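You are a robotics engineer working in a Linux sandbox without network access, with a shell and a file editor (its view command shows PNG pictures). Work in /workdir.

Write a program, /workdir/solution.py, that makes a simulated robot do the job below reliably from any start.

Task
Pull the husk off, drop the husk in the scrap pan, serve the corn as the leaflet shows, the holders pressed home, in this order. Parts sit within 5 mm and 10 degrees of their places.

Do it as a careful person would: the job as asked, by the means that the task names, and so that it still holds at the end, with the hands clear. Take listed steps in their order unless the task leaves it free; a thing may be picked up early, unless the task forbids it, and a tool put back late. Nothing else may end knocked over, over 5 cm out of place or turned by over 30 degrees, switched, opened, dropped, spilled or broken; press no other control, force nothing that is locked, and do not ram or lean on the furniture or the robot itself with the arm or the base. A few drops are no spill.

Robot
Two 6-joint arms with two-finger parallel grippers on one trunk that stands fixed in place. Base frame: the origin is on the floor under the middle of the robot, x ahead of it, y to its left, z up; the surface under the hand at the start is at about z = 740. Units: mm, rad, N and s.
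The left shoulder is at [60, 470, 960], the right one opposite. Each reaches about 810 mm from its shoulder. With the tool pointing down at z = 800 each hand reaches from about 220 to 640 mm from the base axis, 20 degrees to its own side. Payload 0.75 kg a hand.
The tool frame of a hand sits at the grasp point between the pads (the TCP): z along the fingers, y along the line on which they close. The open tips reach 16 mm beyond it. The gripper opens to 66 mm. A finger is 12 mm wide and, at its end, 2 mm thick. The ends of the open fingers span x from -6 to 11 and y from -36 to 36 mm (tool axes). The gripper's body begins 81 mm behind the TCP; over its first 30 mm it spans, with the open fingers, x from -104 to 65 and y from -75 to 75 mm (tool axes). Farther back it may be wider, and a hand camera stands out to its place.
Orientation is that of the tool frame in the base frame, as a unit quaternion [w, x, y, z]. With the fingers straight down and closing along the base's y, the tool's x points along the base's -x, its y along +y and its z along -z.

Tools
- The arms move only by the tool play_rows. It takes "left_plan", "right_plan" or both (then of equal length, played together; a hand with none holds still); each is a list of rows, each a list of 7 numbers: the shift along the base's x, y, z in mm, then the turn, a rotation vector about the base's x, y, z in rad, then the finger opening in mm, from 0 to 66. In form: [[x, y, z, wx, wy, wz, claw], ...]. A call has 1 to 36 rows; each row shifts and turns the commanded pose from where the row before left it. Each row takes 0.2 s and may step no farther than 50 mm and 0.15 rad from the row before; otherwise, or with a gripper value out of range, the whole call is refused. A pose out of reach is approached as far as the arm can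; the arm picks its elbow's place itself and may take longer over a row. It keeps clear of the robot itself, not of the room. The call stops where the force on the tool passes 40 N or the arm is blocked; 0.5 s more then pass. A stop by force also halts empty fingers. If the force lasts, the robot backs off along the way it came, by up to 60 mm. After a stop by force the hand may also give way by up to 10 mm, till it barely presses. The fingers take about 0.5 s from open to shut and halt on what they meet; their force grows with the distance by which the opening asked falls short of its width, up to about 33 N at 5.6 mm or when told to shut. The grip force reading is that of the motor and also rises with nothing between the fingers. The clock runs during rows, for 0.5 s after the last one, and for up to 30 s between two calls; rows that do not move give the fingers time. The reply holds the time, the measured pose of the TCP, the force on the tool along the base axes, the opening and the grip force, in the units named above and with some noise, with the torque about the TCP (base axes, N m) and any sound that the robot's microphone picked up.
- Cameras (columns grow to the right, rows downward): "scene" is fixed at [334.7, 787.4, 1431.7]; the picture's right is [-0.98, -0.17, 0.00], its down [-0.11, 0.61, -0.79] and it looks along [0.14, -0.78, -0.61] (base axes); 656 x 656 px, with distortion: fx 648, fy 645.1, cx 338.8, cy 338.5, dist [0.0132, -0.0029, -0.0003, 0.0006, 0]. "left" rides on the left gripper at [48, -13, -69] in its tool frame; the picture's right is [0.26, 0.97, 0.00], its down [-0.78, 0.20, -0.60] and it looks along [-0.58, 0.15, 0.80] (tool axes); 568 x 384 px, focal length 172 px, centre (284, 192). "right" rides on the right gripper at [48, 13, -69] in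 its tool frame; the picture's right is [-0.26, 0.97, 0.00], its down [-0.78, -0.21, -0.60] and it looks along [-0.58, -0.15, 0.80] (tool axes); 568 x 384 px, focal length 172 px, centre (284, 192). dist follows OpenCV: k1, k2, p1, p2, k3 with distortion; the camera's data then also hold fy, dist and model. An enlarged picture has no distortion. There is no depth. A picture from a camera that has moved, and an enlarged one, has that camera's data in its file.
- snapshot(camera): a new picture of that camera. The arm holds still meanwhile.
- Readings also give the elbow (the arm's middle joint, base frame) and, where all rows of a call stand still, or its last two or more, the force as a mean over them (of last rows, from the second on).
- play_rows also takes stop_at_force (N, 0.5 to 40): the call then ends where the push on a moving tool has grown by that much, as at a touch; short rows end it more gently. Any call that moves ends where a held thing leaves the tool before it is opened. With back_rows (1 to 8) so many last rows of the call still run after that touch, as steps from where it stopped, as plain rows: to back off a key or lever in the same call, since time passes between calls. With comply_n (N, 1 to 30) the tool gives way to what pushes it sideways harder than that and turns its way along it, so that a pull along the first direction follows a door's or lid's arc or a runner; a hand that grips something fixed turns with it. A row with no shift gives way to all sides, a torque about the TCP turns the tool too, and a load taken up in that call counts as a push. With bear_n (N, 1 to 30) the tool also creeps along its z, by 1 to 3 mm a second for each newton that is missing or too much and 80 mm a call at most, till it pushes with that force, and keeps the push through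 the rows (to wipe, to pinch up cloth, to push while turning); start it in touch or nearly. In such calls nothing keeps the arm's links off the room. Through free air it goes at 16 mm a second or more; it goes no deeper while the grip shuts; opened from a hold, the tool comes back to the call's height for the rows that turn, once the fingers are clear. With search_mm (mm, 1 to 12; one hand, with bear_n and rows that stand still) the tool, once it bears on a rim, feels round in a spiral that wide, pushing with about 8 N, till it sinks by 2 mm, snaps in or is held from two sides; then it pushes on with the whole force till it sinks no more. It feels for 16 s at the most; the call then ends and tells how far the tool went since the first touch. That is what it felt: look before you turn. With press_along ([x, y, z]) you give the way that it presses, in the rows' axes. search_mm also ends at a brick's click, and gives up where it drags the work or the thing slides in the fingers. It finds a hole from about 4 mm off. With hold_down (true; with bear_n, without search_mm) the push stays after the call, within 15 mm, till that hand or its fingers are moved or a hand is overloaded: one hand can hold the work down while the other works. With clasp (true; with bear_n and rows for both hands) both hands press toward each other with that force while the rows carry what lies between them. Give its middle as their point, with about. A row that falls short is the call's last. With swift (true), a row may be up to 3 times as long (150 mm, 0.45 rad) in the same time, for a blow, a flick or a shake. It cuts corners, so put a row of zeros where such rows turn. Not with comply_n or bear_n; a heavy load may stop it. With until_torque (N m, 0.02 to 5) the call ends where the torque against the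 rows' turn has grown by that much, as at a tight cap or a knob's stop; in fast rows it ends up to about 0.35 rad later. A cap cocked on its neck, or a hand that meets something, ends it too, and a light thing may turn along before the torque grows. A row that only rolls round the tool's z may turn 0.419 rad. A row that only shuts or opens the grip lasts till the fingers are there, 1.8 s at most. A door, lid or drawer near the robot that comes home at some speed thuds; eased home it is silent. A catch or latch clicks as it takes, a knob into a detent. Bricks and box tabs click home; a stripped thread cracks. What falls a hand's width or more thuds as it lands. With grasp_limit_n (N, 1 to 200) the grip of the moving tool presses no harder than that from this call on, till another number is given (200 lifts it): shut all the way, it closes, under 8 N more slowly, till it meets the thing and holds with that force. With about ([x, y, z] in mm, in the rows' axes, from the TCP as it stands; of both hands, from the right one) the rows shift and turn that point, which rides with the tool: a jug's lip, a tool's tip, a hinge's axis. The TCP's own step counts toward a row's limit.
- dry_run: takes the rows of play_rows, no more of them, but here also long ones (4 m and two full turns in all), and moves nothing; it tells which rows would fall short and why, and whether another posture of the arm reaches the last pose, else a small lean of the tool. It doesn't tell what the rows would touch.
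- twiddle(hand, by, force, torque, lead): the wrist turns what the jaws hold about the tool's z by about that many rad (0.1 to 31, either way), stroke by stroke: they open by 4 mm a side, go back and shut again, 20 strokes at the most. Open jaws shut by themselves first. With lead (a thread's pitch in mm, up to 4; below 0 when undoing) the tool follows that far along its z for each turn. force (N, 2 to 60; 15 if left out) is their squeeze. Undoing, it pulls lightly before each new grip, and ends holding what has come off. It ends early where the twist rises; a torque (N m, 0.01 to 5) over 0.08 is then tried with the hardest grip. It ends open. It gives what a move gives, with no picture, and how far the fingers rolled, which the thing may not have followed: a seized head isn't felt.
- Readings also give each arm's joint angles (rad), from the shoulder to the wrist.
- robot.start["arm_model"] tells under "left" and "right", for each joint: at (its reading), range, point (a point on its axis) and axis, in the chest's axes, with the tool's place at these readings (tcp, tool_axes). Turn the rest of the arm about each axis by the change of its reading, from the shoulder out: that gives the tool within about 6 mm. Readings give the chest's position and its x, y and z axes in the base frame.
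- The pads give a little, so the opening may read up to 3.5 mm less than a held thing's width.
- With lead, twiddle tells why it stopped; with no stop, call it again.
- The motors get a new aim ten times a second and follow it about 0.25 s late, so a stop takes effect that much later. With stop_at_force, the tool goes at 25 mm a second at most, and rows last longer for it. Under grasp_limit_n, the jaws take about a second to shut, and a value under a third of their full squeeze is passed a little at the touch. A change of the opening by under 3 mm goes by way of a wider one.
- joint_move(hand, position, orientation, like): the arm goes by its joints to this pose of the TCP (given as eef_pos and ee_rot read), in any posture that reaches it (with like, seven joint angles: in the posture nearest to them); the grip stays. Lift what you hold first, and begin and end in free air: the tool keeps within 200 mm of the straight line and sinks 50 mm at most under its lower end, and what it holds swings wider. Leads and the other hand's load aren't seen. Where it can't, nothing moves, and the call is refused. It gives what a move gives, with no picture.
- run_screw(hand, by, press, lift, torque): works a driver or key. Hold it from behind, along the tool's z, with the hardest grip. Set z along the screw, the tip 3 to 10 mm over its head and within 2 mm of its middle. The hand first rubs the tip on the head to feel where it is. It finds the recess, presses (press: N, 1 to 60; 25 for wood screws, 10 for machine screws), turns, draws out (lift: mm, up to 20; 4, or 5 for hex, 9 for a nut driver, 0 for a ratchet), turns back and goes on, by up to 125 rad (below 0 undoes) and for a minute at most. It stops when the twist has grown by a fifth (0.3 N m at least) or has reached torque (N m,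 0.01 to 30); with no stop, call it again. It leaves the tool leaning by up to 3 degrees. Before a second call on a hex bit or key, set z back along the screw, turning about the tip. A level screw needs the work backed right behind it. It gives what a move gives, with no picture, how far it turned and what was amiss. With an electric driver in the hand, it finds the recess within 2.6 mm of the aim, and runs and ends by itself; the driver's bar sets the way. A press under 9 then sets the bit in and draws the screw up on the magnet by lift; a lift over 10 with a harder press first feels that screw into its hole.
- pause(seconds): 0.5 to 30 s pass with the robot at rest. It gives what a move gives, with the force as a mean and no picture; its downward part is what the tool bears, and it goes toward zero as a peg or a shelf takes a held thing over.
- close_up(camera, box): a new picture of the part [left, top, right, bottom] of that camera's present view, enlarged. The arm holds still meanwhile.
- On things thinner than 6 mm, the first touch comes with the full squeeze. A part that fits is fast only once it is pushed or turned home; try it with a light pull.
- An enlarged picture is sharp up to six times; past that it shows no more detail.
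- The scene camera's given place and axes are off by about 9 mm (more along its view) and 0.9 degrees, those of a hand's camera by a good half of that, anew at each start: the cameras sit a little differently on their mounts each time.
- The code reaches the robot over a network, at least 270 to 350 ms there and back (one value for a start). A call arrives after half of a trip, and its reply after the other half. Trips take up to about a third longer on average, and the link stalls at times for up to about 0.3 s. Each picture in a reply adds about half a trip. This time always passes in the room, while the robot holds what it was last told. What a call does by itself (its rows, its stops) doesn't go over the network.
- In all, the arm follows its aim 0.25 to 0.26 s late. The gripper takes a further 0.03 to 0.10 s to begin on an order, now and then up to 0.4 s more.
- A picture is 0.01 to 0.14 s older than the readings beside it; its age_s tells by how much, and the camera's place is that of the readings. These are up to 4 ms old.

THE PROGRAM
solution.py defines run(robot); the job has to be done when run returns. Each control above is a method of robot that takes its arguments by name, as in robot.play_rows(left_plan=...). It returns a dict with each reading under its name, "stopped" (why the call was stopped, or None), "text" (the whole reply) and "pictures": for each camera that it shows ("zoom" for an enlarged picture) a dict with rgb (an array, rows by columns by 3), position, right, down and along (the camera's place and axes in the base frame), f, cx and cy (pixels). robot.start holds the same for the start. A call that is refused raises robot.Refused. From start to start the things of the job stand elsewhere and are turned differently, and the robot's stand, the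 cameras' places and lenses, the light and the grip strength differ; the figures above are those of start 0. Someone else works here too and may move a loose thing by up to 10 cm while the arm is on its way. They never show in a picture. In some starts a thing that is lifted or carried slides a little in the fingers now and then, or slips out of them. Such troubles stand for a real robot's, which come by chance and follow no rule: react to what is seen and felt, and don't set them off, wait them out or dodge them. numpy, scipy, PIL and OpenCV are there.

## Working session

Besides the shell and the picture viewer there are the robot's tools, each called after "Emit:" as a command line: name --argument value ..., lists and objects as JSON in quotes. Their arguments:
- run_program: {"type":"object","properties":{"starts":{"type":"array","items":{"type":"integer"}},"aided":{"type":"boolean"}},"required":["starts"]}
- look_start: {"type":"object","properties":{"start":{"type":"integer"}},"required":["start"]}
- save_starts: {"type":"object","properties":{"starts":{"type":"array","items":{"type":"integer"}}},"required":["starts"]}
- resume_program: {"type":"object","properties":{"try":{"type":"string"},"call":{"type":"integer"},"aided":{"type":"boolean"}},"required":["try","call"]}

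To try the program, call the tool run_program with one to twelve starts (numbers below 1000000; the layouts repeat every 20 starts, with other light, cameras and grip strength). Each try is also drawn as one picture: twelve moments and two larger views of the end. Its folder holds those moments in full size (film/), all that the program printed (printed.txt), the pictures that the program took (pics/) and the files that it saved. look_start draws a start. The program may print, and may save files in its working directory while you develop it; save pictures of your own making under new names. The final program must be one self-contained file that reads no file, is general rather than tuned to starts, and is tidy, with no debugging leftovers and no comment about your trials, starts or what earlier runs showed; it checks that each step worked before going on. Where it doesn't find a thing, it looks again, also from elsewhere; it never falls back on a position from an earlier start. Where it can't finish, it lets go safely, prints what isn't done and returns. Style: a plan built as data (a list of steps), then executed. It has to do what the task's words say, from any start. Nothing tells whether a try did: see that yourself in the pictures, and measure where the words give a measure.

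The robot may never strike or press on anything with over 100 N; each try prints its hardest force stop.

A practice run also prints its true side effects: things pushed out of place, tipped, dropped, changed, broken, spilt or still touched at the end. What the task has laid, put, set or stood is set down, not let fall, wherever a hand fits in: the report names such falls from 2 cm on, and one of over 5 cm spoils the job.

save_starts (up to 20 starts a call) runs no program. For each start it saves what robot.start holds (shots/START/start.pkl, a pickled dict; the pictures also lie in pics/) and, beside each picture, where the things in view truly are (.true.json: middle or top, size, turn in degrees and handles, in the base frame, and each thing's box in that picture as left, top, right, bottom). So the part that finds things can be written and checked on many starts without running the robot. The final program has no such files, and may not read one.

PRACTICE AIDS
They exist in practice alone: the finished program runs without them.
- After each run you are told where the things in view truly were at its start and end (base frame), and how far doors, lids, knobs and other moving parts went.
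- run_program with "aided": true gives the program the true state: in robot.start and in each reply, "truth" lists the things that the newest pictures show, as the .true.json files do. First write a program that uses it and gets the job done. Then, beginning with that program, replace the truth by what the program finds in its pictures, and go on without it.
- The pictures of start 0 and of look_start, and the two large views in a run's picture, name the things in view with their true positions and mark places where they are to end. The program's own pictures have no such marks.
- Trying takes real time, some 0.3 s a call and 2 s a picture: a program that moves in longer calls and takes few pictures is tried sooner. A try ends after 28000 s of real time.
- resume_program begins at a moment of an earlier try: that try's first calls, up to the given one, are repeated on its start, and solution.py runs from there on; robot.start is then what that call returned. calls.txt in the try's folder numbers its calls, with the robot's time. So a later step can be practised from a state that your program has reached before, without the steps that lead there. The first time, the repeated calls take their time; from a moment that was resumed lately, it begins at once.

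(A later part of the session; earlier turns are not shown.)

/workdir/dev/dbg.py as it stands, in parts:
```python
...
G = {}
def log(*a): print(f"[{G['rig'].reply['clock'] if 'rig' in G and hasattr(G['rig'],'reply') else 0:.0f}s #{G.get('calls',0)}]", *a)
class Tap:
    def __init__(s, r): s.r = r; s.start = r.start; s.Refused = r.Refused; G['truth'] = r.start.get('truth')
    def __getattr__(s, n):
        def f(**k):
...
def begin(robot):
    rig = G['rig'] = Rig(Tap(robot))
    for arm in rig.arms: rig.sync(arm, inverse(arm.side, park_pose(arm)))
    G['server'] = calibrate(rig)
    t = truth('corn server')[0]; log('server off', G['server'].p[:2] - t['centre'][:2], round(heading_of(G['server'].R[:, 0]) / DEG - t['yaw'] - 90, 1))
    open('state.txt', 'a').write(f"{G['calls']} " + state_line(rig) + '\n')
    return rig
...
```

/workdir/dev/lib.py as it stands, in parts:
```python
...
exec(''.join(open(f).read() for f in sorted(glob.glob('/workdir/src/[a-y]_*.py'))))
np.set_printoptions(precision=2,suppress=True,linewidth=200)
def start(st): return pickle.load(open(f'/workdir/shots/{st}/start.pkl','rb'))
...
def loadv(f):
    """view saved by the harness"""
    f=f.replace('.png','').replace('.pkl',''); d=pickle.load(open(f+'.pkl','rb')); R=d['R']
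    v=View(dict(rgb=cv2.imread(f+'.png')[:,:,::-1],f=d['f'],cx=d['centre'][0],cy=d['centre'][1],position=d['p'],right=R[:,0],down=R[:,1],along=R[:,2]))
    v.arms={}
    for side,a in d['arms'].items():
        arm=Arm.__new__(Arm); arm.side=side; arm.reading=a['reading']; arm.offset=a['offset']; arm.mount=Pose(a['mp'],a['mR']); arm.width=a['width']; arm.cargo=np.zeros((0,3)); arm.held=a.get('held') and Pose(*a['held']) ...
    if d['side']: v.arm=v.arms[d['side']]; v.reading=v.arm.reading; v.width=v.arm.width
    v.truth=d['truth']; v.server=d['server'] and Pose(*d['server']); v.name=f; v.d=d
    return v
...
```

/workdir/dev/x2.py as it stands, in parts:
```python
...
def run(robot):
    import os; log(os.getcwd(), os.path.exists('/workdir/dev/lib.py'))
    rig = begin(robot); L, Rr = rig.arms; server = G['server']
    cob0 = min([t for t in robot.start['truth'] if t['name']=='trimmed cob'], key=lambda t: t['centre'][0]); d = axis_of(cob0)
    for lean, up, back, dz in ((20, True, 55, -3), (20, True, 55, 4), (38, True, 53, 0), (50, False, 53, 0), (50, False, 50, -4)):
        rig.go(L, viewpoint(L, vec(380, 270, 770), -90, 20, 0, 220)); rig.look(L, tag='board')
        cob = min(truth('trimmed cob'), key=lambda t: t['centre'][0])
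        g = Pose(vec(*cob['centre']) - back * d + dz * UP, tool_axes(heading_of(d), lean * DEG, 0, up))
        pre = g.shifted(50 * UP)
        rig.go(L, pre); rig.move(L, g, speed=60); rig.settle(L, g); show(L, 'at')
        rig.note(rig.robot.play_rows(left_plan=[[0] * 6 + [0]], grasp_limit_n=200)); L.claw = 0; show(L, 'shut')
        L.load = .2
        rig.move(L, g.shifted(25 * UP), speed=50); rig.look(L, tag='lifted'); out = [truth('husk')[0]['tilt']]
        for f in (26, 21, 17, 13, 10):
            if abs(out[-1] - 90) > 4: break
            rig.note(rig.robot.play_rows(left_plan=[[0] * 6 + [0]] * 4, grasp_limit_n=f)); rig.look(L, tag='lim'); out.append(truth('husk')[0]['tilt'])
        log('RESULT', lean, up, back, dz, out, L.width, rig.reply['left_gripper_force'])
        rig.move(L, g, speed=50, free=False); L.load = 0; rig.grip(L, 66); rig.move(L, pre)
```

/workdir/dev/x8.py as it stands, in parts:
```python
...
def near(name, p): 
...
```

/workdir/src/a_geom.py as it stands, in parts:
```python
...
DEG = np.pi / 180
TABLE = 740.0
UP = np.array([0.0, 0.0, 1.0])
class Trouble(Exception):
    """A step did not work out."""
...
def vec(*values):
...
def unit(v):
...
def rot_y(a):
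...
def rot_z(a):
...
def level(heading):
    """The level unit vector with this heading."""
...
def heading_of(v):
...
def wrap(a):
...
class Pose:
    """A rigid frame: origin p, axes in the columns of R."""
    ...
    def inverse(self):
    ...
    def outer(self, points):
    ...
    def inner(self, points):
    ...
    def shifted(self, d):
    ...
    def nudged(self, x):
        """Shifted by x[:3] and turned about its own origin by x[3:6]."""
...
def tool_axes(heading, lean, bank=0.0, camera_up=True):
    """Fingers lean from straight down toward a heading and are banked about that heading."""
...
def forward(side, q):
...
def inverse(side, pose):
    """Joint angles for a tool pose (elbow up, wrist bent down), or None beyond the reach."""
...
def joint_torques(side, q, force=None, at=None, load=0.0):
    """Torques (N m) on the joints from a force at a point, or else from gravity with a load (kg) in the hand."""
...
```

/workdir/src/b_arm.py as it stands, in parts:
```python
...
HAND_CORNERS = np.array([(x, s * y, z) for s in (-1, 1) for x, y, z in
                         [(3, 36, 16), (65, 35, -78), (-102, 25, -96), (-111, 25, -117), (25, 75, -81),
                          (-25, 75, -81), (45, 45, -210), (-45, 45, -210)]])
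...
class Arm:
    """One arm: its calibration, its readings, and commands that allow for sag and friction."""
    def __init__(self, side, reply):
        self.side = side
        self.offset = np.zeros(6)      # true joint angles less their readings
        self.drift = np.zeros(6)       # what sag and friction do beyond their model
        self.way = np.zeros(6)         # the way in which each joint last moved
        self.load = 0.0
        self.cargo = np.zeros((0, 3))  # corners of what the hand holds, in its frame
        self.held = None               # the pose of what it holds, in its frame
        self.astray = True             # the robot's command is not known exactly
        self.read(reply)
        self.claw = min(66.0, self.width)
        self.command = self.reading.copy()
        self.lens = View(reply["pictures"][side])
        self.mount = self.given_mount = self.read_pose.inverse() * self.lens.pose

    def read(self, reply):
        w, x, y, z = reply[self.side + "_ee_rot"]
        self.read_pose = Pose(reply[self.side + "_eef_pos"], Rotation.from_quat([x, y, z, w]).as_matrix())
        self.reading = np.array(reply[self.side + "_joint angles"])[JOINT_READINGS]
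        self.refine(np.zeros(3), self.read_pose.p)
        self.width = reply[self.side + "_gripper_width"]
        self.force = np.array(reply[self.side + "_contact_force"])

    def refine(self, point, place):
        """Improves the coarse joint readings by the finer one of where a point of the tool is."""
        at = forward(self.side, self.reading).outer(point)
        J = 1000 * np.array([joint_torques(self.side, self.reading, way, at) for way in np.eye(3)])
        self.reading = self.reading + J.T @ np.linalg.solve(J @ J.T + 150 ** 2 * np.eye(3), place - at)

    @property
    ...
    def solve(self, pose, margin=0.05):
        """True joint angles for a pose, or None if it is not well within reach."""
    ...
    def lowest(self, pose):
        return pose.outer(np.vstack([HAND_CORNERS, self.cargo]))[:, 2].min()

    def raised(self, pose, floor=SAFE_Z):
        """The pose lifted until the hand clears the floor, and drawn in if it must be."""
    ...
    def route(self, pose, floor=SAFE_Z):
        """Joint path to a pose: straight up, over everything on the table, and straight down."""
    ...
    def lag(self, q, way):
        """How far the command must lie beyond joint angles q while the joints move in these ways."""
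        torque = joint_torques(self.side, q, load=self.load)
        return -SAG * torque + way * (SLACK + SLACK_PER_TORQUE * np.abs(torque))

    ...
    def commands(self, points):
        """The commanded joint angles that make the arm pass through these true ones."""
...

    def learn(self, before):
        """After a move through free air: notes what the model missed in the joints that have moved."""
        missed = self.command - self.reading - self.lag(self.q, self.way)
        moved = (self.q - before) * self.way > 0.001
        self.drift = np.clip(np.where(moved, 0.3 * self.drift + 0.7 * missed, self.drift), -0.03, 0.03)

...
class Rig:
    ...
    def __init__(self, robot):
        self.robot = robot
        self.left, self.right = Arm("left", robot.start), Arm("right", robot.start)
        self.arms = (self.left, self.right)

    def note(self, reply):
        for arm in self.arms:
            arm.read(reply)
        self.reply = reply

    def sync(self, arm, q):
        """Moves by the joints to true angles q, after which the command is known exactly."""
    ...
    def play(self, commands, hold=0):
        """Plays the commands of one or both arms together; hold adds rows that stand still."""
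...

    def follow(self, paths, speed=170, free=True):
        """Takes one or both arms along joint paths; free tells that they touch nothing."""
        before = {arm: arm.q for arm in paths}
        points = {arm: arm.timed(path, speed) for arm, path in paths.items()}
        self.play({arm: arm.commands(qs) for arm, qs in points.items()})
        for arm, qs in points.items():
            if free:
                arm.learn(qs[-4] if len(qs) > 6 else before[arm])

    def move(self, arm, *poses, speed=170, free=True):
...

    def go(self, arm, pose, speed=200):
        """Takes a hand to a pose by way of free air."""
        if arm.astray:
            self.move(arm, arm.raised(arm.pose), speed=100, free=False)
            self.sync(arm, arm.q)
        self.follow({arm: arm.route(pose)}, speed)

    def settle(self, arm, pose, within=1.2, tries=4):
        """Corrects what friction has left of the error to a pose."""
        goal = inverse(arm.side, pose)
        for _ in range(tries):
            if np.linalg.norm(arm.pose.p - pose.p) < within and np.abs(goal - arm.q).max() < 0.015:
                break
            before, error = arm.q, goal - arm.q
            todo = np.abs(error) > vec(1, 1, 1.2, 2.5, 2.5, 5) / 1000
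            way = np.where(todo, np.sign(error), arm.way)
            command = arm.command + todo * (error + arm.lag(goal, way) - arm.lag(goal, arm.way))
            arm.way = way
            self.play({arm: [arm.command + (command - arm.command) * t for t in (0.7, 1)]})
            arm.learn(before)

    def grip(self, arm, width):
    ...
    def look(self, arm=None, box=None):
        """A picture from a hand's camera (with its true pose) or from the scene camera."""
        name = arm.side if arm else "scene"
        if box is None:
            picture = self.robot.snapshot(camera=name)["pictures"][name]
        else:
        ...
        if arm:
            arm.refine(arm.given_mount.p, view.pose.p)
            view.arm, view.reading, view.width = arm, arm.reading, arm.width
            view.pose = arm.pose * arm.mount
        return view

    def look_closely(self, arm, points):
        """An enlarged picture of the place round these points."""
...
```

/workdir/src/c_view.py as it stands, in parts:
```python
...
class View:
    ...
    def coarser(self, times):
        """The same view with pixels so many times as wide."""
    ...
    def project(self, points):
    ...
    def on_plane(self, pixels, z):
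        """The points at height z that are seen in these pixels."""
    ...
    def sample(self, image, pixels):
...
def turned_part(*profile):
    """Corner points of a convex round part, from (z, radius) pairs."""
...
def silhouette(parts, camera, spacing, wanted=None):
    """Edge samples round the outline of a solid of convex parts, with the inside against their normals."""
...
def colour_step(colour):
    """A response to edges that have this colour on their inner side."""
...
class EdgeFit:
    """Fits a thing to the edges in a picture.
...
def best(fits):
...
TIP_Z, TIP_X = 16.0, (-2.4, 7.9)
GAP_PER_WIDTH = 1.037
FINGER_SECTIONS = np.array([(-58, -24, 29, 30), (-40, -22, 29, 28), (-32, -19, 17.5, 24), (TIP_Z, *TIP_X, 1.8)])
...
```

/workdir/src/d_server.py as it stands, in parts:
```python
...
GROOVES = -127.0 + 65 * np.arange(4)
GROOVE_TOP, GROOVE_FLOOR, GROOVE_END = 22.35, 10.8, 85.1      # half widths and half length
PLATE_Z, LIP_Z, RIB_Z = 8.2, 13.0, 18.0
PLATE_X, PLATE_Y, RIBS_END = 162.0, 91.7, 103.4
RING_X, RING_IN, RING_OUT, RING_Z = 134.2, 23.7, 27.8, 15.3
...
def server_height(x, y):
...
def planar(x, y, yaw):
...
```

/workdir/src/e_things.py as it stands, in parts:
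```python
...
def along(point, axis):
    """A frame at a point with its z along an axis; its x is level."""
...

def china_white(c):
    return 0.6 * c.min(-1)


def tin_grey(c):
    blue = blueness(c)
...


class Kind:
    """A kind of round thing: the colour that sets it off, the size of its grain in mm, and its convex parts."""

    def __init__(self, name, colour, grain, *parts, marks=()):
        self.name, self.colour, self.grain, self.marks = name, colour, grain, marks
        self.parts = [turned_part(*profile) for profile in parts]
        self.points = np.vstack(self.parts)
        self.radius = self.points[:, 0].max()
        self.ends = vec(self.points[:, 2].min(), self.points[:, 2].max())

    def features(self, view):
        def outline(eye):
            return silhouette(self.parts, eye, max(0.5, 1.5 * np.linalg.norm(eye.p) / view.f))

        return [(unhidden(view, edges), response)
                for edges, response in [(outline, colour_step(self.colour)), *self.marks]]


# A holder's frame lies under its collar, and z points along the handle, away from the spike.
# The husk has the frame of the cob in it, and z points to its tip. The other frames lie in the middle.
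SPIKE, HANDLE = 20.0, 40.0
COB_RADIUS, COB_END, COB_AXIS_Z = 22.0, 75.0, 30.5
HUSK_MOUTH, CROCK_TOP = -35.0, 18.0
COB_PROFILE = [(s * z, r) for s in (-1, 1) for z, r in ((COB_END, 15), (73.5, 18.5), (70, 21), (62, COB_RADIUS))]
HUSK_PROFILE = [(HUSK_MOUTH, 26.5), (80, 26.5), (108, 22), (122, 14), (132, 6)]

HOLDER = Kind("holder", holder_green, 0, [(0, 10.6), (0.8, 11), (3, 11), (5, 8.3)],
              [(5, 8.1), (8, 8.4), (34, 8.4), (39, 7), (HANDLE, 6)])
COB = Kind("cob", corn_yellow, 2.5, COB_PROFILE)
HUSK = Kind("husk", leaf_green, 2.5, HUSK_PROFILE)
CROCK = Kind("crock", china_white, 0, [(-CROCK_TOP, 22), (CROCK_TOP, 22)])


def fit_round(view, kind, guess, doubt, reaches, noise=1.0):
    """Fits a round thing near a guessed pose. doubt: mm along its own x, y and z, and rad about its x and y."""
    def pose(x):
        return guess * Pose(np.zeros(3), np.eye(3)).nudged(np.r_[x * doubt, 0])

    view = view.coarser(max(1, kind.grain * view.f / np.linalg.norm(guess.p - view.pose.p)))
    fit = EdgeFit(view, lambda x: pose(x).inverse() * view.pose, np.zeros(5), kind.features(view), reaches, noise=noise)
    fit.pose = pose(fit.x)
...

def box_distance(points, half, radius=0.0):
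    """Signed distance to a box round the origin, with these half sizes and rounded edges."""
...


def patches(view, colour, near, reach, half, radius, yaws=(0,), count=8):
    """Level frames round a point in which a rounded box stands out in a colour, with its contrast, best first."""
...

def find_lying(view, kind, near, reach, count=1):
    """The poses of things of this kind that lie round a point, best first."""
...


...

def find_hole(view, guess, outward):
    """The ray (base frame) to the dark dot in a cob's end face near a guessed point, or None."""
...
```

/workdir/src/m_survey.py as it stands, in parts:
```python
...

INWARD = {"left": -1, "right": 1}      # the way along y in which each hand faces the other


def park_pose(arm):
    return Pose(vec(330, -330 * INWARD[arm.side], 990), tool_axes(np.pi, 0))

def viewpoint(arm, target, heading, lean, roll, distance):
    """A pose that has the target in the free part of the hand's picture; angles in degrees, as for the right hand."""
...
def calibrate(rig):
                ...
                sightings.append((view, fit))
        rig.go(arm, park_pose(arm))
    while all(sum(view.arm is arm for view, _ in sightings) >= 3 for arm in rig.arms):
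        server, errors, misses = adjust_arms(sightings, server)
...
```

```bash
cd /workdir; ls runs | tail -22 | tr '\n' ' '; echo; cat dev/x8.py; for d in runs/014_* runs/015_*; do echo $d; cut -c1-230 $d/printed.txt | head -40; done
```

```text
008_start0 008_start1 008_start2 009_start1 009_start3 010_start15 011_start15 012_start1 012_start2 012_start6 012_start8 013_start1 014_start1 015_start1 016_start24 016_start25 016_start27 016_start29 016_start31 016_start32 016_start33 016_start34 
def holder_box(P): return P.outer([[x, y, z] for x in (-20, 20) for y in (-20, 20) for z in (-8, 48)])
def near(name, p): 
    T = truth(name); return min(T, key=lambda t: np.linalg.norm(np.array(t['centre']) - p)) if T else None
GIVE = vec(10, 4.8, 4.3, 20, 10.5, 25) / 1000
def run(robot):
    rig = resume(robot, '012_start1', 109); L, Rr = rig.arms; server = G['server']; Y = server.R[:, 1]; holes = {}
    dz = {L: 0.5, Rr: 2.5}
    for off in ((0, 0, 1.5), (0, 0, -1.5), (0, 0, 2.5), (0, 0, -2.5), (0, 0, 3.5), (0, 0, -3.5), (2.5, 0, 0), (-2.5, 0, 0)):
        for arm in rig.arms:
            out = -INWARD[arm.side] * Y; hole = server.outer([GROOVES[0], 0, 30.5]) + 75 * out
            v = rig.look_closely(arm, np.vstack([holder_box(arm.pose * arm.held), along(hole, out).outer(turned_part((0, 24)))]))
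            r = find_hole(v, hole, out); holes[arm] = v.pose.p + r * (770.5 + dz[arm] - v.pose.p[2]) / r[2] + off
            P = aim(arm.held, holes[arm] + 24 * out, out, UP); rig.move(arm, P, speed=30); rig.settle(arm, P, within=.5)
        s = f'{off} '
        for gap, F in ((22, 0), (19, 1), (15, 2), (12, 4)):
            cmds = {}
            for arm in rig.arms:
                out = -INWARD[arm.side] * Y; P = aim(arm.held, holes[arm] + gap * out, out, UP); q = inverse(arm.side, P)
                push = joint_torques(arm.side, q, -out, holes[arm] + gap * out)
                move = inverse(arm.side, P.shifted(-out)) - q; arm.way = np.sign(move)
                c = q - arm.offset + arm.drift + arm.lag(q, arm.way) + F * GIVE * push
                cmds[arm] = [arm.command + (c - arm.command) * t for t in (.4, .8, 1)]
            rig.play(cmds)
            if gap in (22, 12):
              for arm in rig.arms:
                H = arm.pose * arm.held; e = server.R.T @ (H.p - holes[arm] + off); s += f"{e.round(1)} "
                if gap == 12: rig.look_closely(arm, np.vstack([holder_box(arm.pose * arm.held), along(holes[arm], Y).outer(turned_part((0, 24)))])); s += f"F{arm.force[1]} z{near('corn holder', H.p)['centre'][2]} | "
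        log(s, near('trimmed cob', holes[Rr])['centre'])
        rig.follow({arm: arm.line(aim(arm.held, holes[arm] - 30 * INWARD[arm.side] * Y, -INWARD[arm.side] * Y, UP)) for arm in rig.arms}, speed=30, free=False)
runs/014_start1
[205s #122] 20 F=0.0 [-0.3 21.6 -0.6] [0.3 0.4] F[-2.4  3.6  1.6]  | [ -0.3 -19.8  -0.6] [0.3 0.1] F[-2.2 -3.3  0.7]  |  [331.0, 19.0, 771.0]
[207s #125] 17 F=0.9 [ 0.1 18.7 -0.8] [0.3 0.4] F[-2.5  3.9  2.6] [337.0, 121.0, 770.0] | [ -0.2 -16.4   0.4] [0.3 0. ] F[-2.8 -3.9  2.1] [325.0, -82.0, 770.0] |  [331.0, 18.0, 771.0]
[209s #126] 14 F=1.6 [ 0.5 15.3  0.6] [0.4 0.1] F[-2.5  4.8  1.7]  | [ -0.4 -14.9  -0.1] [ 0.3 -0. ] F[-2.7 -4.8  2.2]  |  [331.0, 18.0, 771.0]
[211s #129] 11 F=2.8 [ 1.4 14.  -0.4] [0.2 0.2] F[-1.6  4.8  2.4] [338.0, 117.0, 770.0] | [  0.1 -12.7  -0.4] [0.2 0. ] F[-4.1 -7.   2.8] [326.0, -78.0, 770.0] |  [332.0, 19.0, 770.0]
[213s #130] 8 F=5.6 [ 1.9 10.1 -0.2] [-0.2  0.2] F[-3.2  6.1  1.6]  | [ 0.4 -8.7 -0.7] [-0.   0.1] F[-3.1 -6.5 -0.2]  |  [332.0, 19.0, 770.0]
[215s #133] 5 F=7.3 [1.9 7.2 0.1] [-0.2 -0.2] F[-4.1  9.1  4.1] [338.0, 110.0, 770.0] | [ 0.7 -6.1  0. ] [-0.  -0.1] F[-4.4 -9.2  1.4] [327.0, -72.0, 770.0] |  [333.0, 19.0, 770.0]
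[217s #134] 2 F=9.3 [ 2.8  6.1 -0.1] [-0.3  0.1] F[-6.  12.5  4.7]  | [ 1.5 -4.9  0. ] [-0.2 -0.1] F[ -6.3 -11.8   4.8]  |  [333.0, 19.0, 771.0]
[219s #137] 0 F=13.5 [ 3.2  5.4 -0.6] [-0.3  0.2] F[-5.1 15.4  5. ] [338.0, 109.0, 769.0] | [ 1.2 -2.6 -0.5] [-0.3 -0.1] F[ -5.9 -13.7   4.4] [328.0, -68.0, 770.0] |  [333.0, 19.0, 771.0]
[219s #138] TEXT heard: snap
[222s #138] 0 F=18.4 [ 3.8  3.9 -0.6] [-0.8  0. ] F[-4.2 15.   4.6]  | [ 1.4 -0.4 -0.3] [-0.8 -0.4] F[ -5.3 -13.7   2.2]  |  [333.0, 19.0, 771.0]
[222s #139] TEXT heard: snap
[223s #141] 0 F=21.4 [3.7 1.7 0.1] [-1.3 -0.5] F[-3.8 15.9  3.7] [338.0, 105.0, 770.0] | [2.3 1.2 0.6] [-1.  -0.7] F[ -4.6 -16.1   3.6] [328.0, -65.0, 770.0] |  [334.0, 20.0, 771.0]
[226s #142] 0 F=24.4 [4.5 1.4 0.5] [-1.4 -0.5] F[-6.7 19.8  6.4]  | [2.4 1.3 0.6] [-0.9 -0.7] F[ -6.5 -18.5   5.8]  |  [334.0, 20.0, 771.0]
[227s #145] 0 F=27.4 [4.3 1.2 0.6] [-1.  -0.5] F[-5.7 22.5  6.9] [339.0, 105.0, 770.0] | [3.4 1.5 1. ] [-1.  -0.9] F[ -5.7 -20.4   5.9] [329.0, -65.0, 770.0] |  [334.0, 20.0, 771.0]
runs/015_start1
[208s #125] (0, 0, 1.5) [-0.7 23.3  1.2] [ -0.2 -21.9   2.1] [ 0.5 14.1  1. ] F7.3 z771.0 | [ -0.2 -12.1   1.1] F-5.8 z772.0 |  [331.0, 19.0, 771.0]
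[232s #144] (0, 0, -1.5) [ 2.9 21.6 -1.4] [ -0.7 -23.3  -1.8] [ 1.4 16.  -2. ] F7.7 z768.0 | [  1.2 -12.2  -0.2] F-6.6 z770.0 |  [331.0, 21.0, 771.0]
Traceback (most recent call last):
  File "solution.py", line 959, in run
    r = find_hole(v, hole, out); holes[arm] = v.pose.p + r * (770.5 + dz[arm] - v.pose.p[2]) / r[2] + off
                                                         ~~^~~~~~~~~~~~~~~~~~~~~~~~~~~~~~~~~
TypeError: unsupported operand type(s) for *: 'NoneType' and 'float'
```

```bash
cd /workdir; python3 - <<'E'
p='src/e_things.py'; s=open(p).read()
a=s.index('def china_white'); b=s.index('def tin_grey')
s=s[:a]+'''def china_white(c):
    return 0.3 * (c[..., 1] + c[..., 2])


'''+s[b:]
a=s.index('class Kind:'); b=s.index('def box_distance')
s=s[:a]+'''class Kind:
    """A kind of round thing: its mass, the colour that sets it off, its grain in mm, and its convex parts."""

    def __init__(self, name, mass, colour, grain, *parts):
        self.name, self.mass, self.colour, self.grain = name, mass, colour, grain
        self.parts = [turned_part(*profile) for profile in parts]
        self.points = np.vstack(self.parts)
        self.radius = self.points[:, 0].max()
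        self.ends = vec(self.points[:, 2].min(), self.points[:, 2].max())
        self.reaches = (12, 8, 5, 5) if grain else (8, 5, 3, 1.5, 0.8)


# A holder's frame lies under its collar, and z points along the handle, away from the spike.
# The husk has the frame of the cob in it, and z points to its tip. The other frames lie in the middle.
SPIKE, HANDLE = 20.0, 40.0
COB_RADIUS, COB_END, COB_AXIS_Z = 22.0, 75.0, 30.5
CROCK_HALF = 18.0

HOLDER = Kind("holder", 0.0, holder_green, 0, [(0, 10.6), (0.8, 11), (3, 11), (5, 8.3)],
              [(5, 8.1), (8, 8.4), (34, 8.4), (39, 7), (HANDLE, 6)])
COB = Kind("cob", 0.2, corn_yellow, 2.5,
           [(s * z, r) for s in (-1, 1) for z, r in ((75.5, 15.5), (74, 19), (70, 21.8), (62, 22.8), (20, 22.8))])
HUSK = Kind("husk", 0.04, leaf_green, 2.5, [(-36, 27.3), (20, 27.3), (80, 27.3), (108, 23), (122, 15), (132, 7)])
CROCK = Kind("crock", 0.08, china_white, 0, [(-CROCK_HALF, 22), (CROCK_HALF, 22)])

# Doubt about a pose: mm along its own x, y and z, and rad about its x and y.
STANDING, LYING = vec(7, 7, 1, 0.005, 0.005), vec(6, 1, 10, 0.01, 0.08)
IN_THE_AIR, IN_OWN_HAND = vec(5, 5, 5, 0.06, 0.06), vec(2, 2, 2, 0.06, 0.06)


def fit_round(view, kind, guess, doubt):
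    """Fits a round thing near a guessed pose. The fit's quality is low unless all sides that show are matched."""
    def pose(x):
        return guess * Pose(np.zeros(3), np.eye(3)).nudged(np.r_[x * doubt, 0])

    def outline(eye):
        return silhouette(kind.parts, eye, max(0.5, 1.5 * np.linalg.norm(eye.p) / view.f))

    view = view.coarser(max(1, kind.grain * view.f / np.linalg.norm(guess.p - view.pose.p)))
    fit = EdgeFit(view, lambda x: pose(x).inverse() * view.pose, np.zeros(5),
                  [(unhidden(view, outline), colour_step(kind.colour))], kind.reaches)
    fit.pose, fit.quality = pose(fit.x), 0.0
    if fit.score:
        ends = np.abs(fit.points[:, 2] - kind.ends.mean()) > 0.46 * np.ptp(kind.ends)
        fit.quality = min(fit.share, fit.score / (0.6 * len(outline(fit.pose.inverse() * view.pose))),
                          0.2 + fit.good[ends].sum() / (ends.sum() + 2))
    return fit


'''+s[b:]
a=s.index('def find_lying'); b=s.index('def find_hole')
s=s[:a]+'''def find_lying(view, kind, near, reach, count):
    """Fits of things of this kind whose axes lie level round a point."""
    half, fits = vec(np.ptp(kind.ends) / 2, kind.radius), []
    for frame, _ in patches(view, kind.colour, near, reach, half, 8, np.arange(0, 180, 6) * DEG, count):
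        guesses = [along(frame.p - kind.ends.mean() * axis, axis) for axis in (frame.R[:, 0], -frame.R[:, 0])]
        fits.append(best(fit_round(view, kind, guess, LYING) for guess in guesses))
    return fits


def find_standing(view, kind, near, reach, count):
    """Fits of things of this kind that stand round a point."""
    middle = kind.ends.mean() * UP
    found = patches(view, kind.colour, near + middle, reach, vec(1, 1) * kind.radius, kind.radius, count=count)
    return [fit_round(view, kind, along(frame.p - middle, UP), STANDING) for frame, _ in found]


PAN_HALF = vec(137.5, 62.5, 50)


def find_pan(view, near):
    """The pan's frame on the table, with x along it toward the left; or None."""
    rim = vec(*near[:2], TABLE + PAN_HALF[2])
    for frame, contrast in patches(view, tin_grey, rim, 200, PAN_HALF[:2], 15, np.arange(44, 137, 2) * DEG, 1):
        if contrast > 0.05:
            return frame.shifted(-PAN_HALF[2] * UP)
    return None


'''+s[b:]
s+='''

def cob_shift(before, after, hole, outward):
    """How far outward a cob has moved between two pictures, by the kernels on top of its end; or None."""
    step, face = 0.3, along(hole, outward)

    def kernels(view, lengths, arc):
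        length, angle = np.meshgrid(np.arange(*lengths, step), np.arange(-arc, arc, step) / COB_RADIUS)
        points = np.stack([COB_RADIUS * np.sin(angle), COB_RADIUS * np.cos(angle), length], -1)
        image = view.sample(view.image, view.project(face.outer(points)))
        return cv2.GaussianBlur(image, (0, 0), 0.4 / step) - cv2.GaussianBlur(image, (0, 0), 4 / step)

    match = cv2.matchTemplate(kernels(after, (-27, 14), 15), kernels(before, (-15, 2), 11), cv2.TM_CCOEFF_NORMED)
    _, likeness, _, (column, _) = cv2.minMaxLoc(match)
    log("likeness %.2f" % likeness, round(column * step - 12, 1))
    return column * step - 12 if likeness > 0.45 else None
'''
open(p,'w').write(s)

p='src/b_arm.py'; s=open(p).read()
s=s.replace('''        self.load = 0.0
        self.cargo = np.zeros((0, 3))  # corners of what the hand holds, in its frame
        self.held = None               # the pose of what it holds, in its frame
''','''        self.thing = self.held = None  # what the hand holds, and its pose in the tool's frame
        self.bound = False             # what it holds is fast to something else
        self.rise = 1.4                # mm above a hole at which its spikes go in
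''')
s=s.replace('''        self.refine(np.zeros(3), self.read_pose.p)
        self.width = reply[self.side + "_gripper_width"]
        self.force = np.array(reply[self.side + "_contact_force"])

    def refine(self, point, place):
        """Improves the coarse joint readings by the finer one of where a point of the tool is."""
        at = forward(self.side, self.reading).outer(point)
        J = 1000 * np.array([joint_torques(self.side, self.reading, way, at) for way in np.eye(3)])
        self.reading = self.reading + J.T @ np.linalg.solve(J @ J.T + 150 ** 2 * np.eye(3), place - at)
''','''        self.width = reply[self.side + "_gripper_width"]
        self.force = np.array(reply[self.side + "_contact_force"])
        # The reading of the TCP is finer than those of the joints.
        at = forward(self.side, self.reading).p
        J = 1000 * np.array([joint_torques(self.side, self.reading, way, at) for way in np.eye(3)])
        self.reading += J.T @ np.linalg.solve(J @ J.T + 150 ** 2 * np.eye(3), self.read_pose.p - at)
''')
s=s.replace('''        return pose.outer(np.vstack([HAND_CORNERS, self.cargo]))[:, 2].min()
''','''        cargo = [self.held.outer(self.thing.kind.points)] if self.thing else []
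        return pose.outer(np.vstack([HAND_CORNERS, *cargo]))[:, 2].min()
''')
s=s.replace("joint_torques(self.side, q, load=self.load)","joint_torques(self.side, q, load=self.thing.kind.mass if self.thing else 0)")
s=s.replace('''    def learn(self, before):''','''    def step(self, change):
        """The command that moves the joints by a small change, across their slack if they turn back."""
        way = np.where(np.abs(change) > 3e-4, np.sign(change), self.way)
        command = self.command + change + self.lag(self.q, way) - self.lag(self.q, self.way)
        self.way = way
        return command

    def learn(self, before):''')
s=s.replace('''            todo = np.abs(error) > vec(1, 1, 1.2, 2.5, 2.5, 5) / 1000
            way = np.where(todo, np.sign(error), arm.way)
            command = arm.command + todo * (error + arm.lag(goal, way) - arm.lag(goal, arm.way))
            arm.way = way
            self.play({arm: [arm.command + (command - arm.command) * t for t in (0.7, 1)]})
            arm.learn(before)
''','''            self.ease({arm: arm.step(error * (np.abs(error) > vec(1, 1, 1.2, 2.5, 2.5, 5) / 1000))})
            arm.learn(before)
''')
s=s.replace('''    def follow(self, paths''','''    def ease(self, commands):
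        """Takes one or both arms to commands that lie close by."""
        self.play({arm: [arm.command + (q - arm.command) * t for t in (0.5, 0.9, 1)] for arm, q in commands.items()})

    def follow(self, paths''')
s=s.replace('''    def go(self, arm, pose, speed=200):
        """Takes a hand to a pose by way of free air."""
        if arm.astray:
            self.move(arm, arm.raised(arm.pose), speed=100, free=False)
            self.sync(arm, arm.q)
        self.follow({arm: arm.route(pose)}, speed)
''','''    def go(self, arm, pose, alone=True):
        """Takes a hand to a pose by way of free air; the other one gives way unless they work together."""
        other = self.other(arm)
        if alone and (other.pose.p[1] - pose.p[1]) * INWARD[arm.side] < 280:
            self.park(other)
        if arm.astray:
            self.move(arm, arm.raised(arm.pose), speed=100, free=False)
            self.sync(arm, arm.q)
        self.follow({arm: arm.route(pose)}, 200)

    def park(self, arm):
        if np.linalg.norm(arm.pose.p - PARKED[arm.side].p) > 25:
            self.go(arm, PARKED[arm.side], alone=False)

    def other(self, arm):
        return self.left if arm is self.right else self.right
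''')
s=s.replace('''            arm.refine(arm.given_mount.p, view.pose.p)
''','''            arm.reading = inverse(arm.side, view.pose * arm.given_mount.inverse())
''')
s=s.replace('''as high
''','''as high
INWARD = {"left": -1, "right": 1}      # the way along y in which each hand faces the other
PARKED = {side: Pose(vec(340, -330 * way, 950), tool_axes(way * 90 * DEG, 10 * DEG)) for side, way in INWARD.items()}
''')
s=s.replace('''        self.reply = reply
''','''        self.reply = reply
        self.snaps += reply["text"].count("snap")
''').replace('''        self.arms = (self.left, self.right)
''','''        self.arms = (self.left, self.right)
        self.snaps = 0      # how many have been heard
''')
open(p,'w').write(s)

p='src/m_survey.py'; s=open(p).read()
a=s.index('INWARD = {'); b=s.index('def viewpoint')
s=s[:a]+s[b:]
s=s.replace("        rig.go(arm, park_pose(arm))\n","        rig.park(arm)\n")
open(p,'w').write(s)
E
cat > src/f_scene.py <<'E'


# ---------------------------------------------------------------- what stands where

BOARD_TOP, BLOCK_TOP, PAN_FLOOR = TABLE + 12, TABLE + 36, TABLE + 4
BOARD_HALF, BLOCK_HALF = vec(150, 137, 12), vec(45, 90, 36)
ROOM = 8.0      # mm that the hands like to keep from what they pass


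class Thing:
    """A round thing. placed tells that it has come to its place."""

    def __init__(self, kind, pose):
        self.kind, self.pose, self.placed = kind, pose, False

    @property
    def axis(self):
        return self.pose.R[:, 2]

    @property
    def upright(self):
        return self.axis[2] > 0.9

    def distance(self, points):
        x, y, z = np.moveaxis(self.pose.inner(points), -1, 0)
        half = vec(self.kind.radius, np.ptp(self.kind.ends) / 2)
        return box_distance(np.stack([np.hypot(x, y), z - self.kind.ends.mean()], -1), half)

    def surroundings(self):
        """The corners of a box round it, with some room."""
        return self.pose.outer([(x, y, z) for x in (-1, 1) for y in (-1, 1) for z in self.kind.ends + [-9, 9]]
                               * vec(self.kind.radius + 9, self.kind.radius + 9, 1))


def hand_points(width):
    """Points all over the side of the hand that faces the work, in the tool's frame."""
    points = []
    for z in np.r_[np.arange(-58, TIP_Z, 4.5), TIP_Z]:
        back, front, thick = (np.interp(z, FINGER_SECTIONS[:, 0], FINGER_SECTIONS[:, k]) for k in (1, 2, 3))
        points += [(x, s * (width / 2 * GAP_PER_WIDTH + t), z)
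                   for x in np.linspace(back, front, 3) for t in (0, thick) for s in (-1, 1)]
    for a, b, half in (((-25, -81), (25, -81), 75), ((-25, -81), (-102, -96), 25), ((-102, -96), (-111, -117), 25),
                       ((-111, -117), (-45, -210), 35), ((40, -70), (65, -78), 35), ((65, -78), (45, -210), 35)):
        points += [(x, y, z) for x, z in np.linspace(a, b, 8) for y in np.linspace(-half, half, half // 6)]
    return np.array(points)


class Scene:
    """What is known of the table: the frames of the dishes and boards, and the things that no hand holds."""

    def __init__(self):
        self.server = self.pan = self.board = self.block = None
        self.things = []
        self.lost = []      # things that are not where they were

    def loose(self, kind):
        return [thing for thing in self.things if thing.kind is kind and not thing.placed]

    def groove(self, number):
        return along(self.server.outer([GROOVES[number], 0, COB_AXIS_Z]), self.server.R[:, 1])

    def ring(self):
        return along(self.server.outer([RING_X, 0, PLATE_Z + CROCK_HALF]), UP)

    def move_server(self, pose):
        for thing in self.things:
            if thing.placed and thing.kind is not HUSK:
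                thing.pose = pose * self.server.inverse() * thing.pose
        self.server = pose

    def support(self, point):
        """The height of what lies under a point."""
        for frame, half, top in ((self.server, (PLATE_X, PLATE_Y), TABLE + PLATE_Z), (self.pan, PAN_HALF, PAN_FLOOR),
                                 (self.block, BLOCK_HALF, BLOCK_TOP), (self.board, BOARD_HALF, BOARD_TOP)):
            if frame and np.all(np.abs(frame.inner(point)[:2]) < half[:2]):
                return top
        return TABLE

    def distances(self, points, but=()):
        """How near these points come to each thing, dish and board."""
        x, y, z = self.server.inner(points).T
        found = [z, np.maximum(np.maximum(np.abs(x) - PLATE_X, np.abs(y) - PLATE_Y), z - server_height(x, y))]
        found += [box_distance(frame.inner(points), half) for frame, half in
                  ((self.pan, PAN_HALF), (self.block, BLOCK_HALF), (self.board, BOARD_HALF)) if frame]
        found += [thing.distance(points) for thing in self.things if thing not in but]
        return np.array([d.min() for d in found])

    def squeeze(self, arm, poses, width, but=(), cargo=np.zeros((0, 3))):
        """How tight it is for a hand in these poses: 0 with room to spare, infinite if it can't be there."""
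        if any(arm.solve(pose) is None for pose in poses):
            return np.inf
        points = np.vstack([hand_points(width), cargo])
        gaps = self.distances(np.vstack([pose.outer(points) for pose in poses]), but)
        return np.inf if gaps.min() < -0.5 else (np.maximum(ROOM - gaps, 0) ** 2).sum()

    def unhidden(self, view, edges, frame, things):
        """Wraps edges(camera) of something in a frame so that it leaves out what these things hide."""
        def visible(eye):
            samples = edges(eye)
            points = frame.outer(samples[:, :3])
            sight = points[:, None] + unit(view.pose.p - points)[:, None] * np.arange(0, 100, 4)[:, None]
            return samples[np.all([np.ones(len(points), bool)] + [t.distance(sight).min(1) > 2 for t in things], 0)]
        return visible


def roomiest(options, squeeze):
    """The option with the least squeeze, earlier ones being favoured; None if none will do."""
    costs = [squeeze(option) + 0.7 * rank for rank, option in enumerate(options)]
    return options[np.argmin(costs)] if costs and min(costs) < np.inf else None
E
cat > src/g_grips.py <<'E'


# ---------------------------------------------------------------- grips

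PAD_X = 2.7       # the middle of the fingertips along the tool's x
OPENING = {HOLDER: 32, COB: 62, HUSK: 66, CROCK: 62}
LET_GO = {HOLDER: 26, COB: 54, HUSK: 62, CROCK: 52}
GRIPPED = {HOLDER: (9, 21), COB: (37, 48), HUSK: (45, 57), CROCK: (38, 47)}


def in_hand(angle, at, depth):
    """The pose in the tool's frame of a round thing that is gripped at its own z = at, so deep beyond the TCP.

    Its -z makes this angle (degrees) with the fingers, toward the camera's side."""
    R = rot_y(angle * DEG + np.pi)
    return Pose(vec(PAD_X, 0, depth) - at * R[:, 2], R)


def aim(held, place, wrist):
    """The tool pose that has a held round thing in a place, with the wrist off to this side of its axis."""
    def frame(z, side):
        x = unit(side - (side @ z) * z)
        return np.stack([x, np.cross(z, x), z], 1)

    R = frame(place.R[:, 2], wrist) @ frame(held.R[:, 2], -UP).T
    return Pose(place.p - R @ held.p, R)


class Grip:
    """A way to take a thing: its pose in the hand, the wrist's side, and how far back and up the hand starts."""

    def __init__(self, held, wrist, back=0, up=0):
        self.held, self.wrist, self.back, self.up = held, wrist, back, up

    def pose(self, place, away=0.0):
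        """The tool's pose; away runs from 0 in the grip to 1 where the hand starts."""
        pose = aim(self.held, place, self.wrist)
        return pose.shifted(away * (self.up * UP - self.back * pose.R[:, 2]))


def banked(place, angles=(0, 14, -14, 27, -27)):
    """Sides for the wrist above a lying thing."""
    return [np.cos(a * DEG) * UP + np.sin(a * DEG) * place.R[:, 0] for a in angles]


def lying_grips(place, angles, at, depth=7, back=0, up=60):
    return [Grip(in_hand(angle, at, depth), wrist, back, up) for wrist in banked(place) for angle in angles]


def standing_grips(held, heading, spread, back, up):
    """Grips with the fingers pointing about this heading, give or take the spread (degrees)."""
    turns = sorted(range(-spread, spread + 1, 10), key=abs)
    return [Grip(held, -level(heading + a * DEG), back, up) for a in turns]
E
cat > src/n_handle.py <<'E'


# ---------------------------------------------------------------- looking things up

LOOKOUTS = [("right", 450, -290), ("left", 440, 290), ("right", 430, -70), ("left", 430, 70),
            ("right", 380, -380), ("left", 380, 390), ("right", 540, -200), ("left", 540, 200)]


def lookouts(rig, near):
    """Yields pictures of the table from one place after another, those near a point first."""
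    for side, x, y in sorted(LOOKOUTS, key=lambda spot: np.hypot(spot[1] - near[0], spot[2] - near[1])):
        arm = getattr(rig, side)
        rig.go(arm, viewpoint(arm, vec(x, y, TABLE + 35), 90, 12, 0, 370))
        yield rig.look(arm), vec(x, y, 0)


def new_things(scene, kind, fits, least):
    """Things for the good fits that do not belong to anything known, best first."""
    found = []
    for fit in sorted(fits, key=lambda fit: -fit.quality):
        thing = Thing(kind, fit.pose)
        core = fit.pose.outer(np.outer(kind.ends.mean() + np.ptp(kind.ends) * vec(-0.3, 0, 0.3), UP))
        if fit.quality > least and all(other.distance(core).min() > 0 for other in scene.things + found):
            found.append(thing)
    return found


def row_frame(things, heading):
    """The frame on the table under the middle of things in rows; its x lies along them, near this heading."""
    points = np.array([thing.pose.p for thing in things]) * [1, 1, 0]
    middle = points.mean(0)
    lengthwise = heading_of(np.linalg.svd(points - middle)[2][0])
    return planar(*middle[:2], heading + wrap(2 * (lengthwise - heading)) / 2)


def survey_right(rig, scene):
    """Finds the pan, and the holders in their block."""
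    for view, spot in lookouts(rig, vec(450, -400)):
        scene.pan = scene.pan or find_pan(view, spot + [50, 0, 0])
        fits = find_standing(view, HOLDER, spot + BLOCK_TOP * UP, 220, 8)
        holders = new_things(scene, HOLDER, fits, 0.25)
        log("holders", [round(f.quality, 2) for f in fits], scene.pan and scene.pan.p)
        if scene.pan and len(holders) == 8:
            block = row_frame(holders, 90 * DEG) * Pose(np.zeros(3), rot_z(-90 * DEG))
            if all(np.all(np.abs(block.inner(h.pose.p)[:2]) < BLOCK_HALF[:2] - 10) for h in holders):
                scene.block = block
                scene.things += holders
                return
    raise Trouble("the pan and the eight holders were not found")


def survey_left(rig, scene):
    """Finds the husk, the bare cobs and their board."""
    for view, spot in lookouts(rig, vec(440, 400)):
        known = list(scene.things)
        for kind, count in ((HUSK, 1), (COB, 3)):
            fits = find_lying(view, kind, spot + (BOARD_TOP + kind.radius - 1) * UP, 220, count + 3)
            log(kind.name, [round(f.quality, 2) for f in fits])
            scene.things += new_things(scene, kind, fits, 0.3)[:count]
        if len(scene.things) == len(known) + 4:
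            row = row_frame(scene.loose(COB), 0)
            scene.board = row.shifted(row.R @ vec(-39, 48, 0))
            return
        scene.things = known
    raise Trouble("the husk and the three bare cobs were not found")


def see(rig, scene, arm, thing):
    """Looks at a thing from close by and puts its pose right. Returns whether it was seen."""
    kind, resting = thing.kind, thing in scene.things
    doubt = IN_THE_AIR if not resting else STANDING if thing.upright else LYING
    view = rig.look(arm) if kind.grain else rig.look_closely(arm, thing.surroundings())
    fits = [fit_round(view, kind, thing.pose, doubt)]
    if resting and (kind.grain or fits[0].quality < 0.55):
        find = find_standing if thing.upright else find_lying
        fits += find(view if kind.grain else rig.look(arm), kind, thing.pose.p, 120, 4)
    others = copy.copy(scene)
    others.things = [other for other in scene.things if other is not thing and other.kind is kind]
    found = new_things(others, kind, fits, 0.42)
    log("see", kind.name, view.name[:4], [round(f.quality, 2) for f in fits[:3]], found and (found[0].pose.p - thing.pose.p).round(1))
    if found:
        axis = found[0].axis * (np.sign(found[0].axis @ thing.axis) if kind is COB else 1)
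        thing.pose = along(found[0].pose.p, axis)
    return bool(found)


def see_held(rig, arm, view=None):
    """Looks how a thing sits in the fingers."""
    thing = arm.thing
    thing.pose = arm.pose * arm.held
    view = view or rig.look_closely(arm, thing.surroundings())
    fit = fit_round(view, thing.kind, arm.pose * arm.held, IN_OWN_HAND)
    if fit.quality < 0.6:
        pads = Pose(vec(PAD_X, 0, 7), np.eye(3))
        slips = [pads * Pose(vec(x, 0, z), rot_y(a * DEG)) * pads.inverse() * arm.held
                 for x in (0, -7, 7) for z in (0, 5) for a in (0, -18, 18)]
        fit = best(fit_round(view, thing.kind, arm.pose * held, IN_OWN_HAND) for held in slips)
    log("held", thing.kind.name, view.name[:4], round(fit.quality, 2), (arm.pose.inverse() * fit.pose).p - arm.held.p)
    if fit.quality > 0.4:
        thing.pose, arm.held = fit.pose, arm.pose.inverse() * fit.pose


def see_server(rig, scene, view):
    """Puts the server's pose right as this picture shows it. Returns whether it was seen about where it stood."""
    known, spread = scene.server, vec(5, 5, 0.02, 1.5, 0.004, 0.004)
    things = scene.things + [arm.thing for arm in rig.arms if arm.thing]

    def pose(x):
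        x = x * spread
        return known.nudged(vec(x[0], x[1], x[3], x[4], x[5], x[2]))

    edges = scene.unhidden(view, unhidden(view, visible_server_edges), known, things)
    fit = EdgeFit(view, lambda x: pose(x).inverse() * view.pose, np.zeros(6), [(edges, server_response)], (7, 4, 2, 1.2))
    across = np.abs(fit.points[:, 1]) > GROOVE_END - 1 if fit.score else []
    log("server", view.name[:4], round(fit.share, 2), round(fit.score), fit.score and round(fit.good[across].mean(), 2), fit.x * spread * [1, 1, 57, 1, 57, 57])
    if fit.share < 0.3 or fit.good[across].sum() < 8 + 0.25 * np.sum(across):
        return False
    seen = pose(fit.x)
    under = view.on_plane(view.project(seen.outer(fit.points[fit.good].mean(0))), TABLE + 13)
    yaw = heading_of(seen.R[:, 0])
    scene.move_server(planar(*(under - rot_z(yaw) @ fit.points[fit.good].mean(0))[:2], yaw))
    return True


# ---------------------------------------------------------------- taking and leaving

def choose_grip(scene, arm, thing, grips, place=None):
    place = place or thing.pose
    return roomiest(grips, lambda grip: scene.squeeze(arm, [grip.pose(place, away) for away in (0, 0.5, 1)],
                                                      OPENING[thing.kind], [thing]))


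def approach(rig, scene, arm, thing, grips, alone=True):
    """Brings the open hand round a thing, by sight. grips(pose) lists the ways to take it, the best first."""
    for _ in range(4):
        grip, expected = choose_grip(scene, arm, thing, grips(thing.pose)), thing.pose
        if grip is None:
            raise Trouble(f"the {arm.side} hand cannot get at the {thing.kind.name}")
        arm.claw = OPENING[thing.kind]
        rig.go(arm, grip.pose(expected, 1), alone)
        if not see(rig, scene, arm, thing):
            mislay(scene, thing)
            raise Trouble(f"the {thing.kind.name} is not where it was")
        if np.linalg.norm(thing.pose.p - expected.p) < 14 and thing.axis @ expected.R[:, 2] > 0.98:
            break
    if thing.kind is HOLDER:
        rig.move(arm, grip.pose(thing.pose, 0.5), speed=50)
        see(rig, scene, arm, thing)
    rig.move(arm, grip.pose(thing.pose, 0.5), grip.pose(thing.pose), speed=55)
    rig.settle(arm, grip.pose(thing.pose))
    return grip


def shut_on(rig, scene, arm, thing, kind=None):
    """Shuts the fingers on a thing that lies between them."""
    narrow, wide = GRIPPED[kind or thing.kind]
    width = rig.grip(arm, 0)
    log("shut", arm.side, thing.kind.name, width)
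    if not narrow < width < wide:
        rig.grip(arm, OPENING[thing.kind])
        raise Trouble(f"the {arm.side} hand missed the {thing.kind.name}")
    seen = arm.pose.inverse() * thing.pose
    arm.thing, arm.held = thing, along(seen.p * [1, 0, 1], seen.R[:, 2] * [1, 0, 1])
    if thing in scene.things:
        scene.things.remove(thing)


def take(rig, scene, arm, thing, grips):
    approach(rig, scene, arm, thing, grips)
    shut_on(rig, scene, arm, thing)


def let_go(rig, scene, arm, back=0, up=0):
    """Opens the hand and draws it away, back along its fingers and up."""
    thing, arm.bound = arm.thing, False
    arm.thing = None
    if thing is not rig.other(arm).thing:
        thing.pose = along((arm.pose * arm.held).p, (arm.pose * arm.held).R[:, 2])
        scene.things.append(thing)
    rig.grip(arm, LET_GO[thing.kind])
    rig.move(arm, arm.pose.shifted(up * UP - back * arm.pose.R[:, 2]), speed=90, free=False)
    return thing


def mislay(scene, thing):
    if thing in scene.things:
        scene.things.remove(thing)
        scene.lost.append(thing)


def check_hold(arm):
    if arm.width < GRIPPED[arm.thing.kind][0]:
        raise Trouble(f"the {arm.thing.kind.name} slipped out of the {arm.side} hand")


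def hand_over(rig, scene, giver, place, wrist, grips):
    """One hand holds its thing out in a place, and the other takes it."""
    taker, thing = rig.other(giver), giver.thing
    rig.go(giver, aim(giver.held, place, wrist))
    check_hold(giver)
    thing.pose = giver.pose * giver.held
    approach(rig, scene, taker, thing, grips, alone=False)
    shut_on(rig, scene, taker, thing)
    giver.bound = True
    let_go(rig, scene, giver, back=50)
    check_hold(taker)


def choose_setting(scene, arm, held, places, wrists):
    """The grip with which to set a held thing down in one of some places that are alike, and that place."""
    kind = arm.thing.kind if arm.thing else CROCK
    options = [(Grip(held, wrist, up=20), place) for wrist in wrists for place in places]
    return roomiest(options, lambda o: scene.squeeze(arm, [o[0].pose(o[1], away) for away in (0, 1, 2)], LET_GO[kind]))
E
python3 - <<'E'
import re
p='/workdir/dev/lib.py'; s=open(p).read()
s=s.replace("arm.cargo=np.zeros((0,3));","arm.thing=None;")
s=s.replace("np.set_printoptions","def log(*a):\n    if VERB: print(*a)\nVERB=True\nnp.set_printoptions",1)
open(p,'w').write(s)
E
cd dev; cat > t30.py <<'E'
exec(open('lib.py').read())
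def fake(side):
    a=Arm.__new__(Arm); a.side=side; a.offset=np.zeros(6); a.thing=None; return a
L,Rr=fake('left'),fake('right')
def scene_of(st):
    T=things(st); sc=Scene(); g=lambda n:[t for t in T if t['name']==n]
    s=g('corn server')[0]; sc.server=planar(*s['centre'][:2],(s['yaw']+90)*DEG)
    p=[t for t in T if t['name'].startswith('scrap')][0]; sc.pan=planar(*p.get('centre',p.get('top'))[:2],p['yaw']*DEG)
    hs=[Thing(HOLDER,along(np.array(t['centre'])-10*UP,UP)) for t in g('corn holder')]
    sc.block=row_frame(hs,90*DEG)*Pose(np.zeros(3),rot_z(-90*DEG)) if len(hs)==8 else None
    cs=sorted(g('trimmed cob'),key=lambda t:t['centre'][0]); cobs=[Thing(COB,along(np.array(t['centre']),UP)) for t in cs[1:]]
    row=row_frame(cobs,0); sc.board=row.shifted(row.R@vec(-39,48,0))
    for c in cobs: c.pose=along(c.pose.p,row.R[:,1])
    sc.things=hs+cobs+[Thing(HUSK,along(np.array(cs[0]['centre']),row.R[:,1]))]
    return sc
if __name__=='__main__':
  for st in range(20):
    try: sc=scene_of(st)
    except Exception as e: print(st,repr(e)); continue
    husk=sc.loose(HUSK)[0]; o=f'{st} n{len(sc.loose(HOLDER))} y{husk.pose.p[1]:.0f} '
    for slide in range(0,100,10):
        P=husk.pose.shifted(-slide*husk.axis); G_=lying_grips(P,(228,222,217),-55,back=45,up=0)
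        g=roomiest(G_,lambda grip: sc.squeeze(Rr,[grip.pose(P,a) for a in (0,.5,1)],62,[husk]))
        if g: o+=f'slide {slide} opt {G_.index(g)} sq {sc.squeeze(Rr,[g.pose(P)],62,[husk]):.0f} '; break
    for c in sc.loose(COB):
        G_=lying_grips(c.pose,(62,55,48),0); g=choose_grip(sc,L,c,G_); o+=f'{G_.index(g) if g else None} '
    print(o)
E
python3 t30.py
```

```text
0 n8 y248 slide 0 opt 1 sq 0 0 0 0 
1 n8 y262 slide 0 opt 3 sq 0 0 0 0 
2 n8 y248 slide 0 opt 1 sq 0 0 0 0 
3 n8 y248 slide 0 opt 1 sq 0 0 0 0 
4 n8 y245 slide 0 opt 1 sq 0 0 0 0 
5 n8 y248 slide 0 opt 1 sq 0 0 0 0 
6 n8 y248 slide 0 opt 1 sq 0 0 0 0 
7 n8 y248 slide 0 opt 1 sq 0 0 0 0 
8 n8 y269 slide 0 opt 4 sq 7 0 0 0 
9 n8 y266 slide 0 opt 4 sq 0 0 0 0 
10 n8 y262 slide 0 opt 3 sq 0 0 0 0 
11 n8 y300 slide 30 opt 2 sq 1 0 0 0 
12 n8 y248 slide 0 opt 1 sq 0 0 0 0 
13 n8 y248 slide 0 opt 1 sq 0 0 0 0 
14 n8 y248 slide 0 opt 1 sq 0 0 0 0 
15 n8 y248 slide 0 opt 1 sq 0 0 0 0 
16 n8 y255 slide 0 opt 3 sq 0 0 0 0 
17 n8 y248 slide 0 opt 1 sq 0 0 0 0 
18 n8 y248 slide 0 opt 1 sq 0 0 0 0 
19 n8 y253 slide 0 opt 3 sq 0 0 0 0 
```

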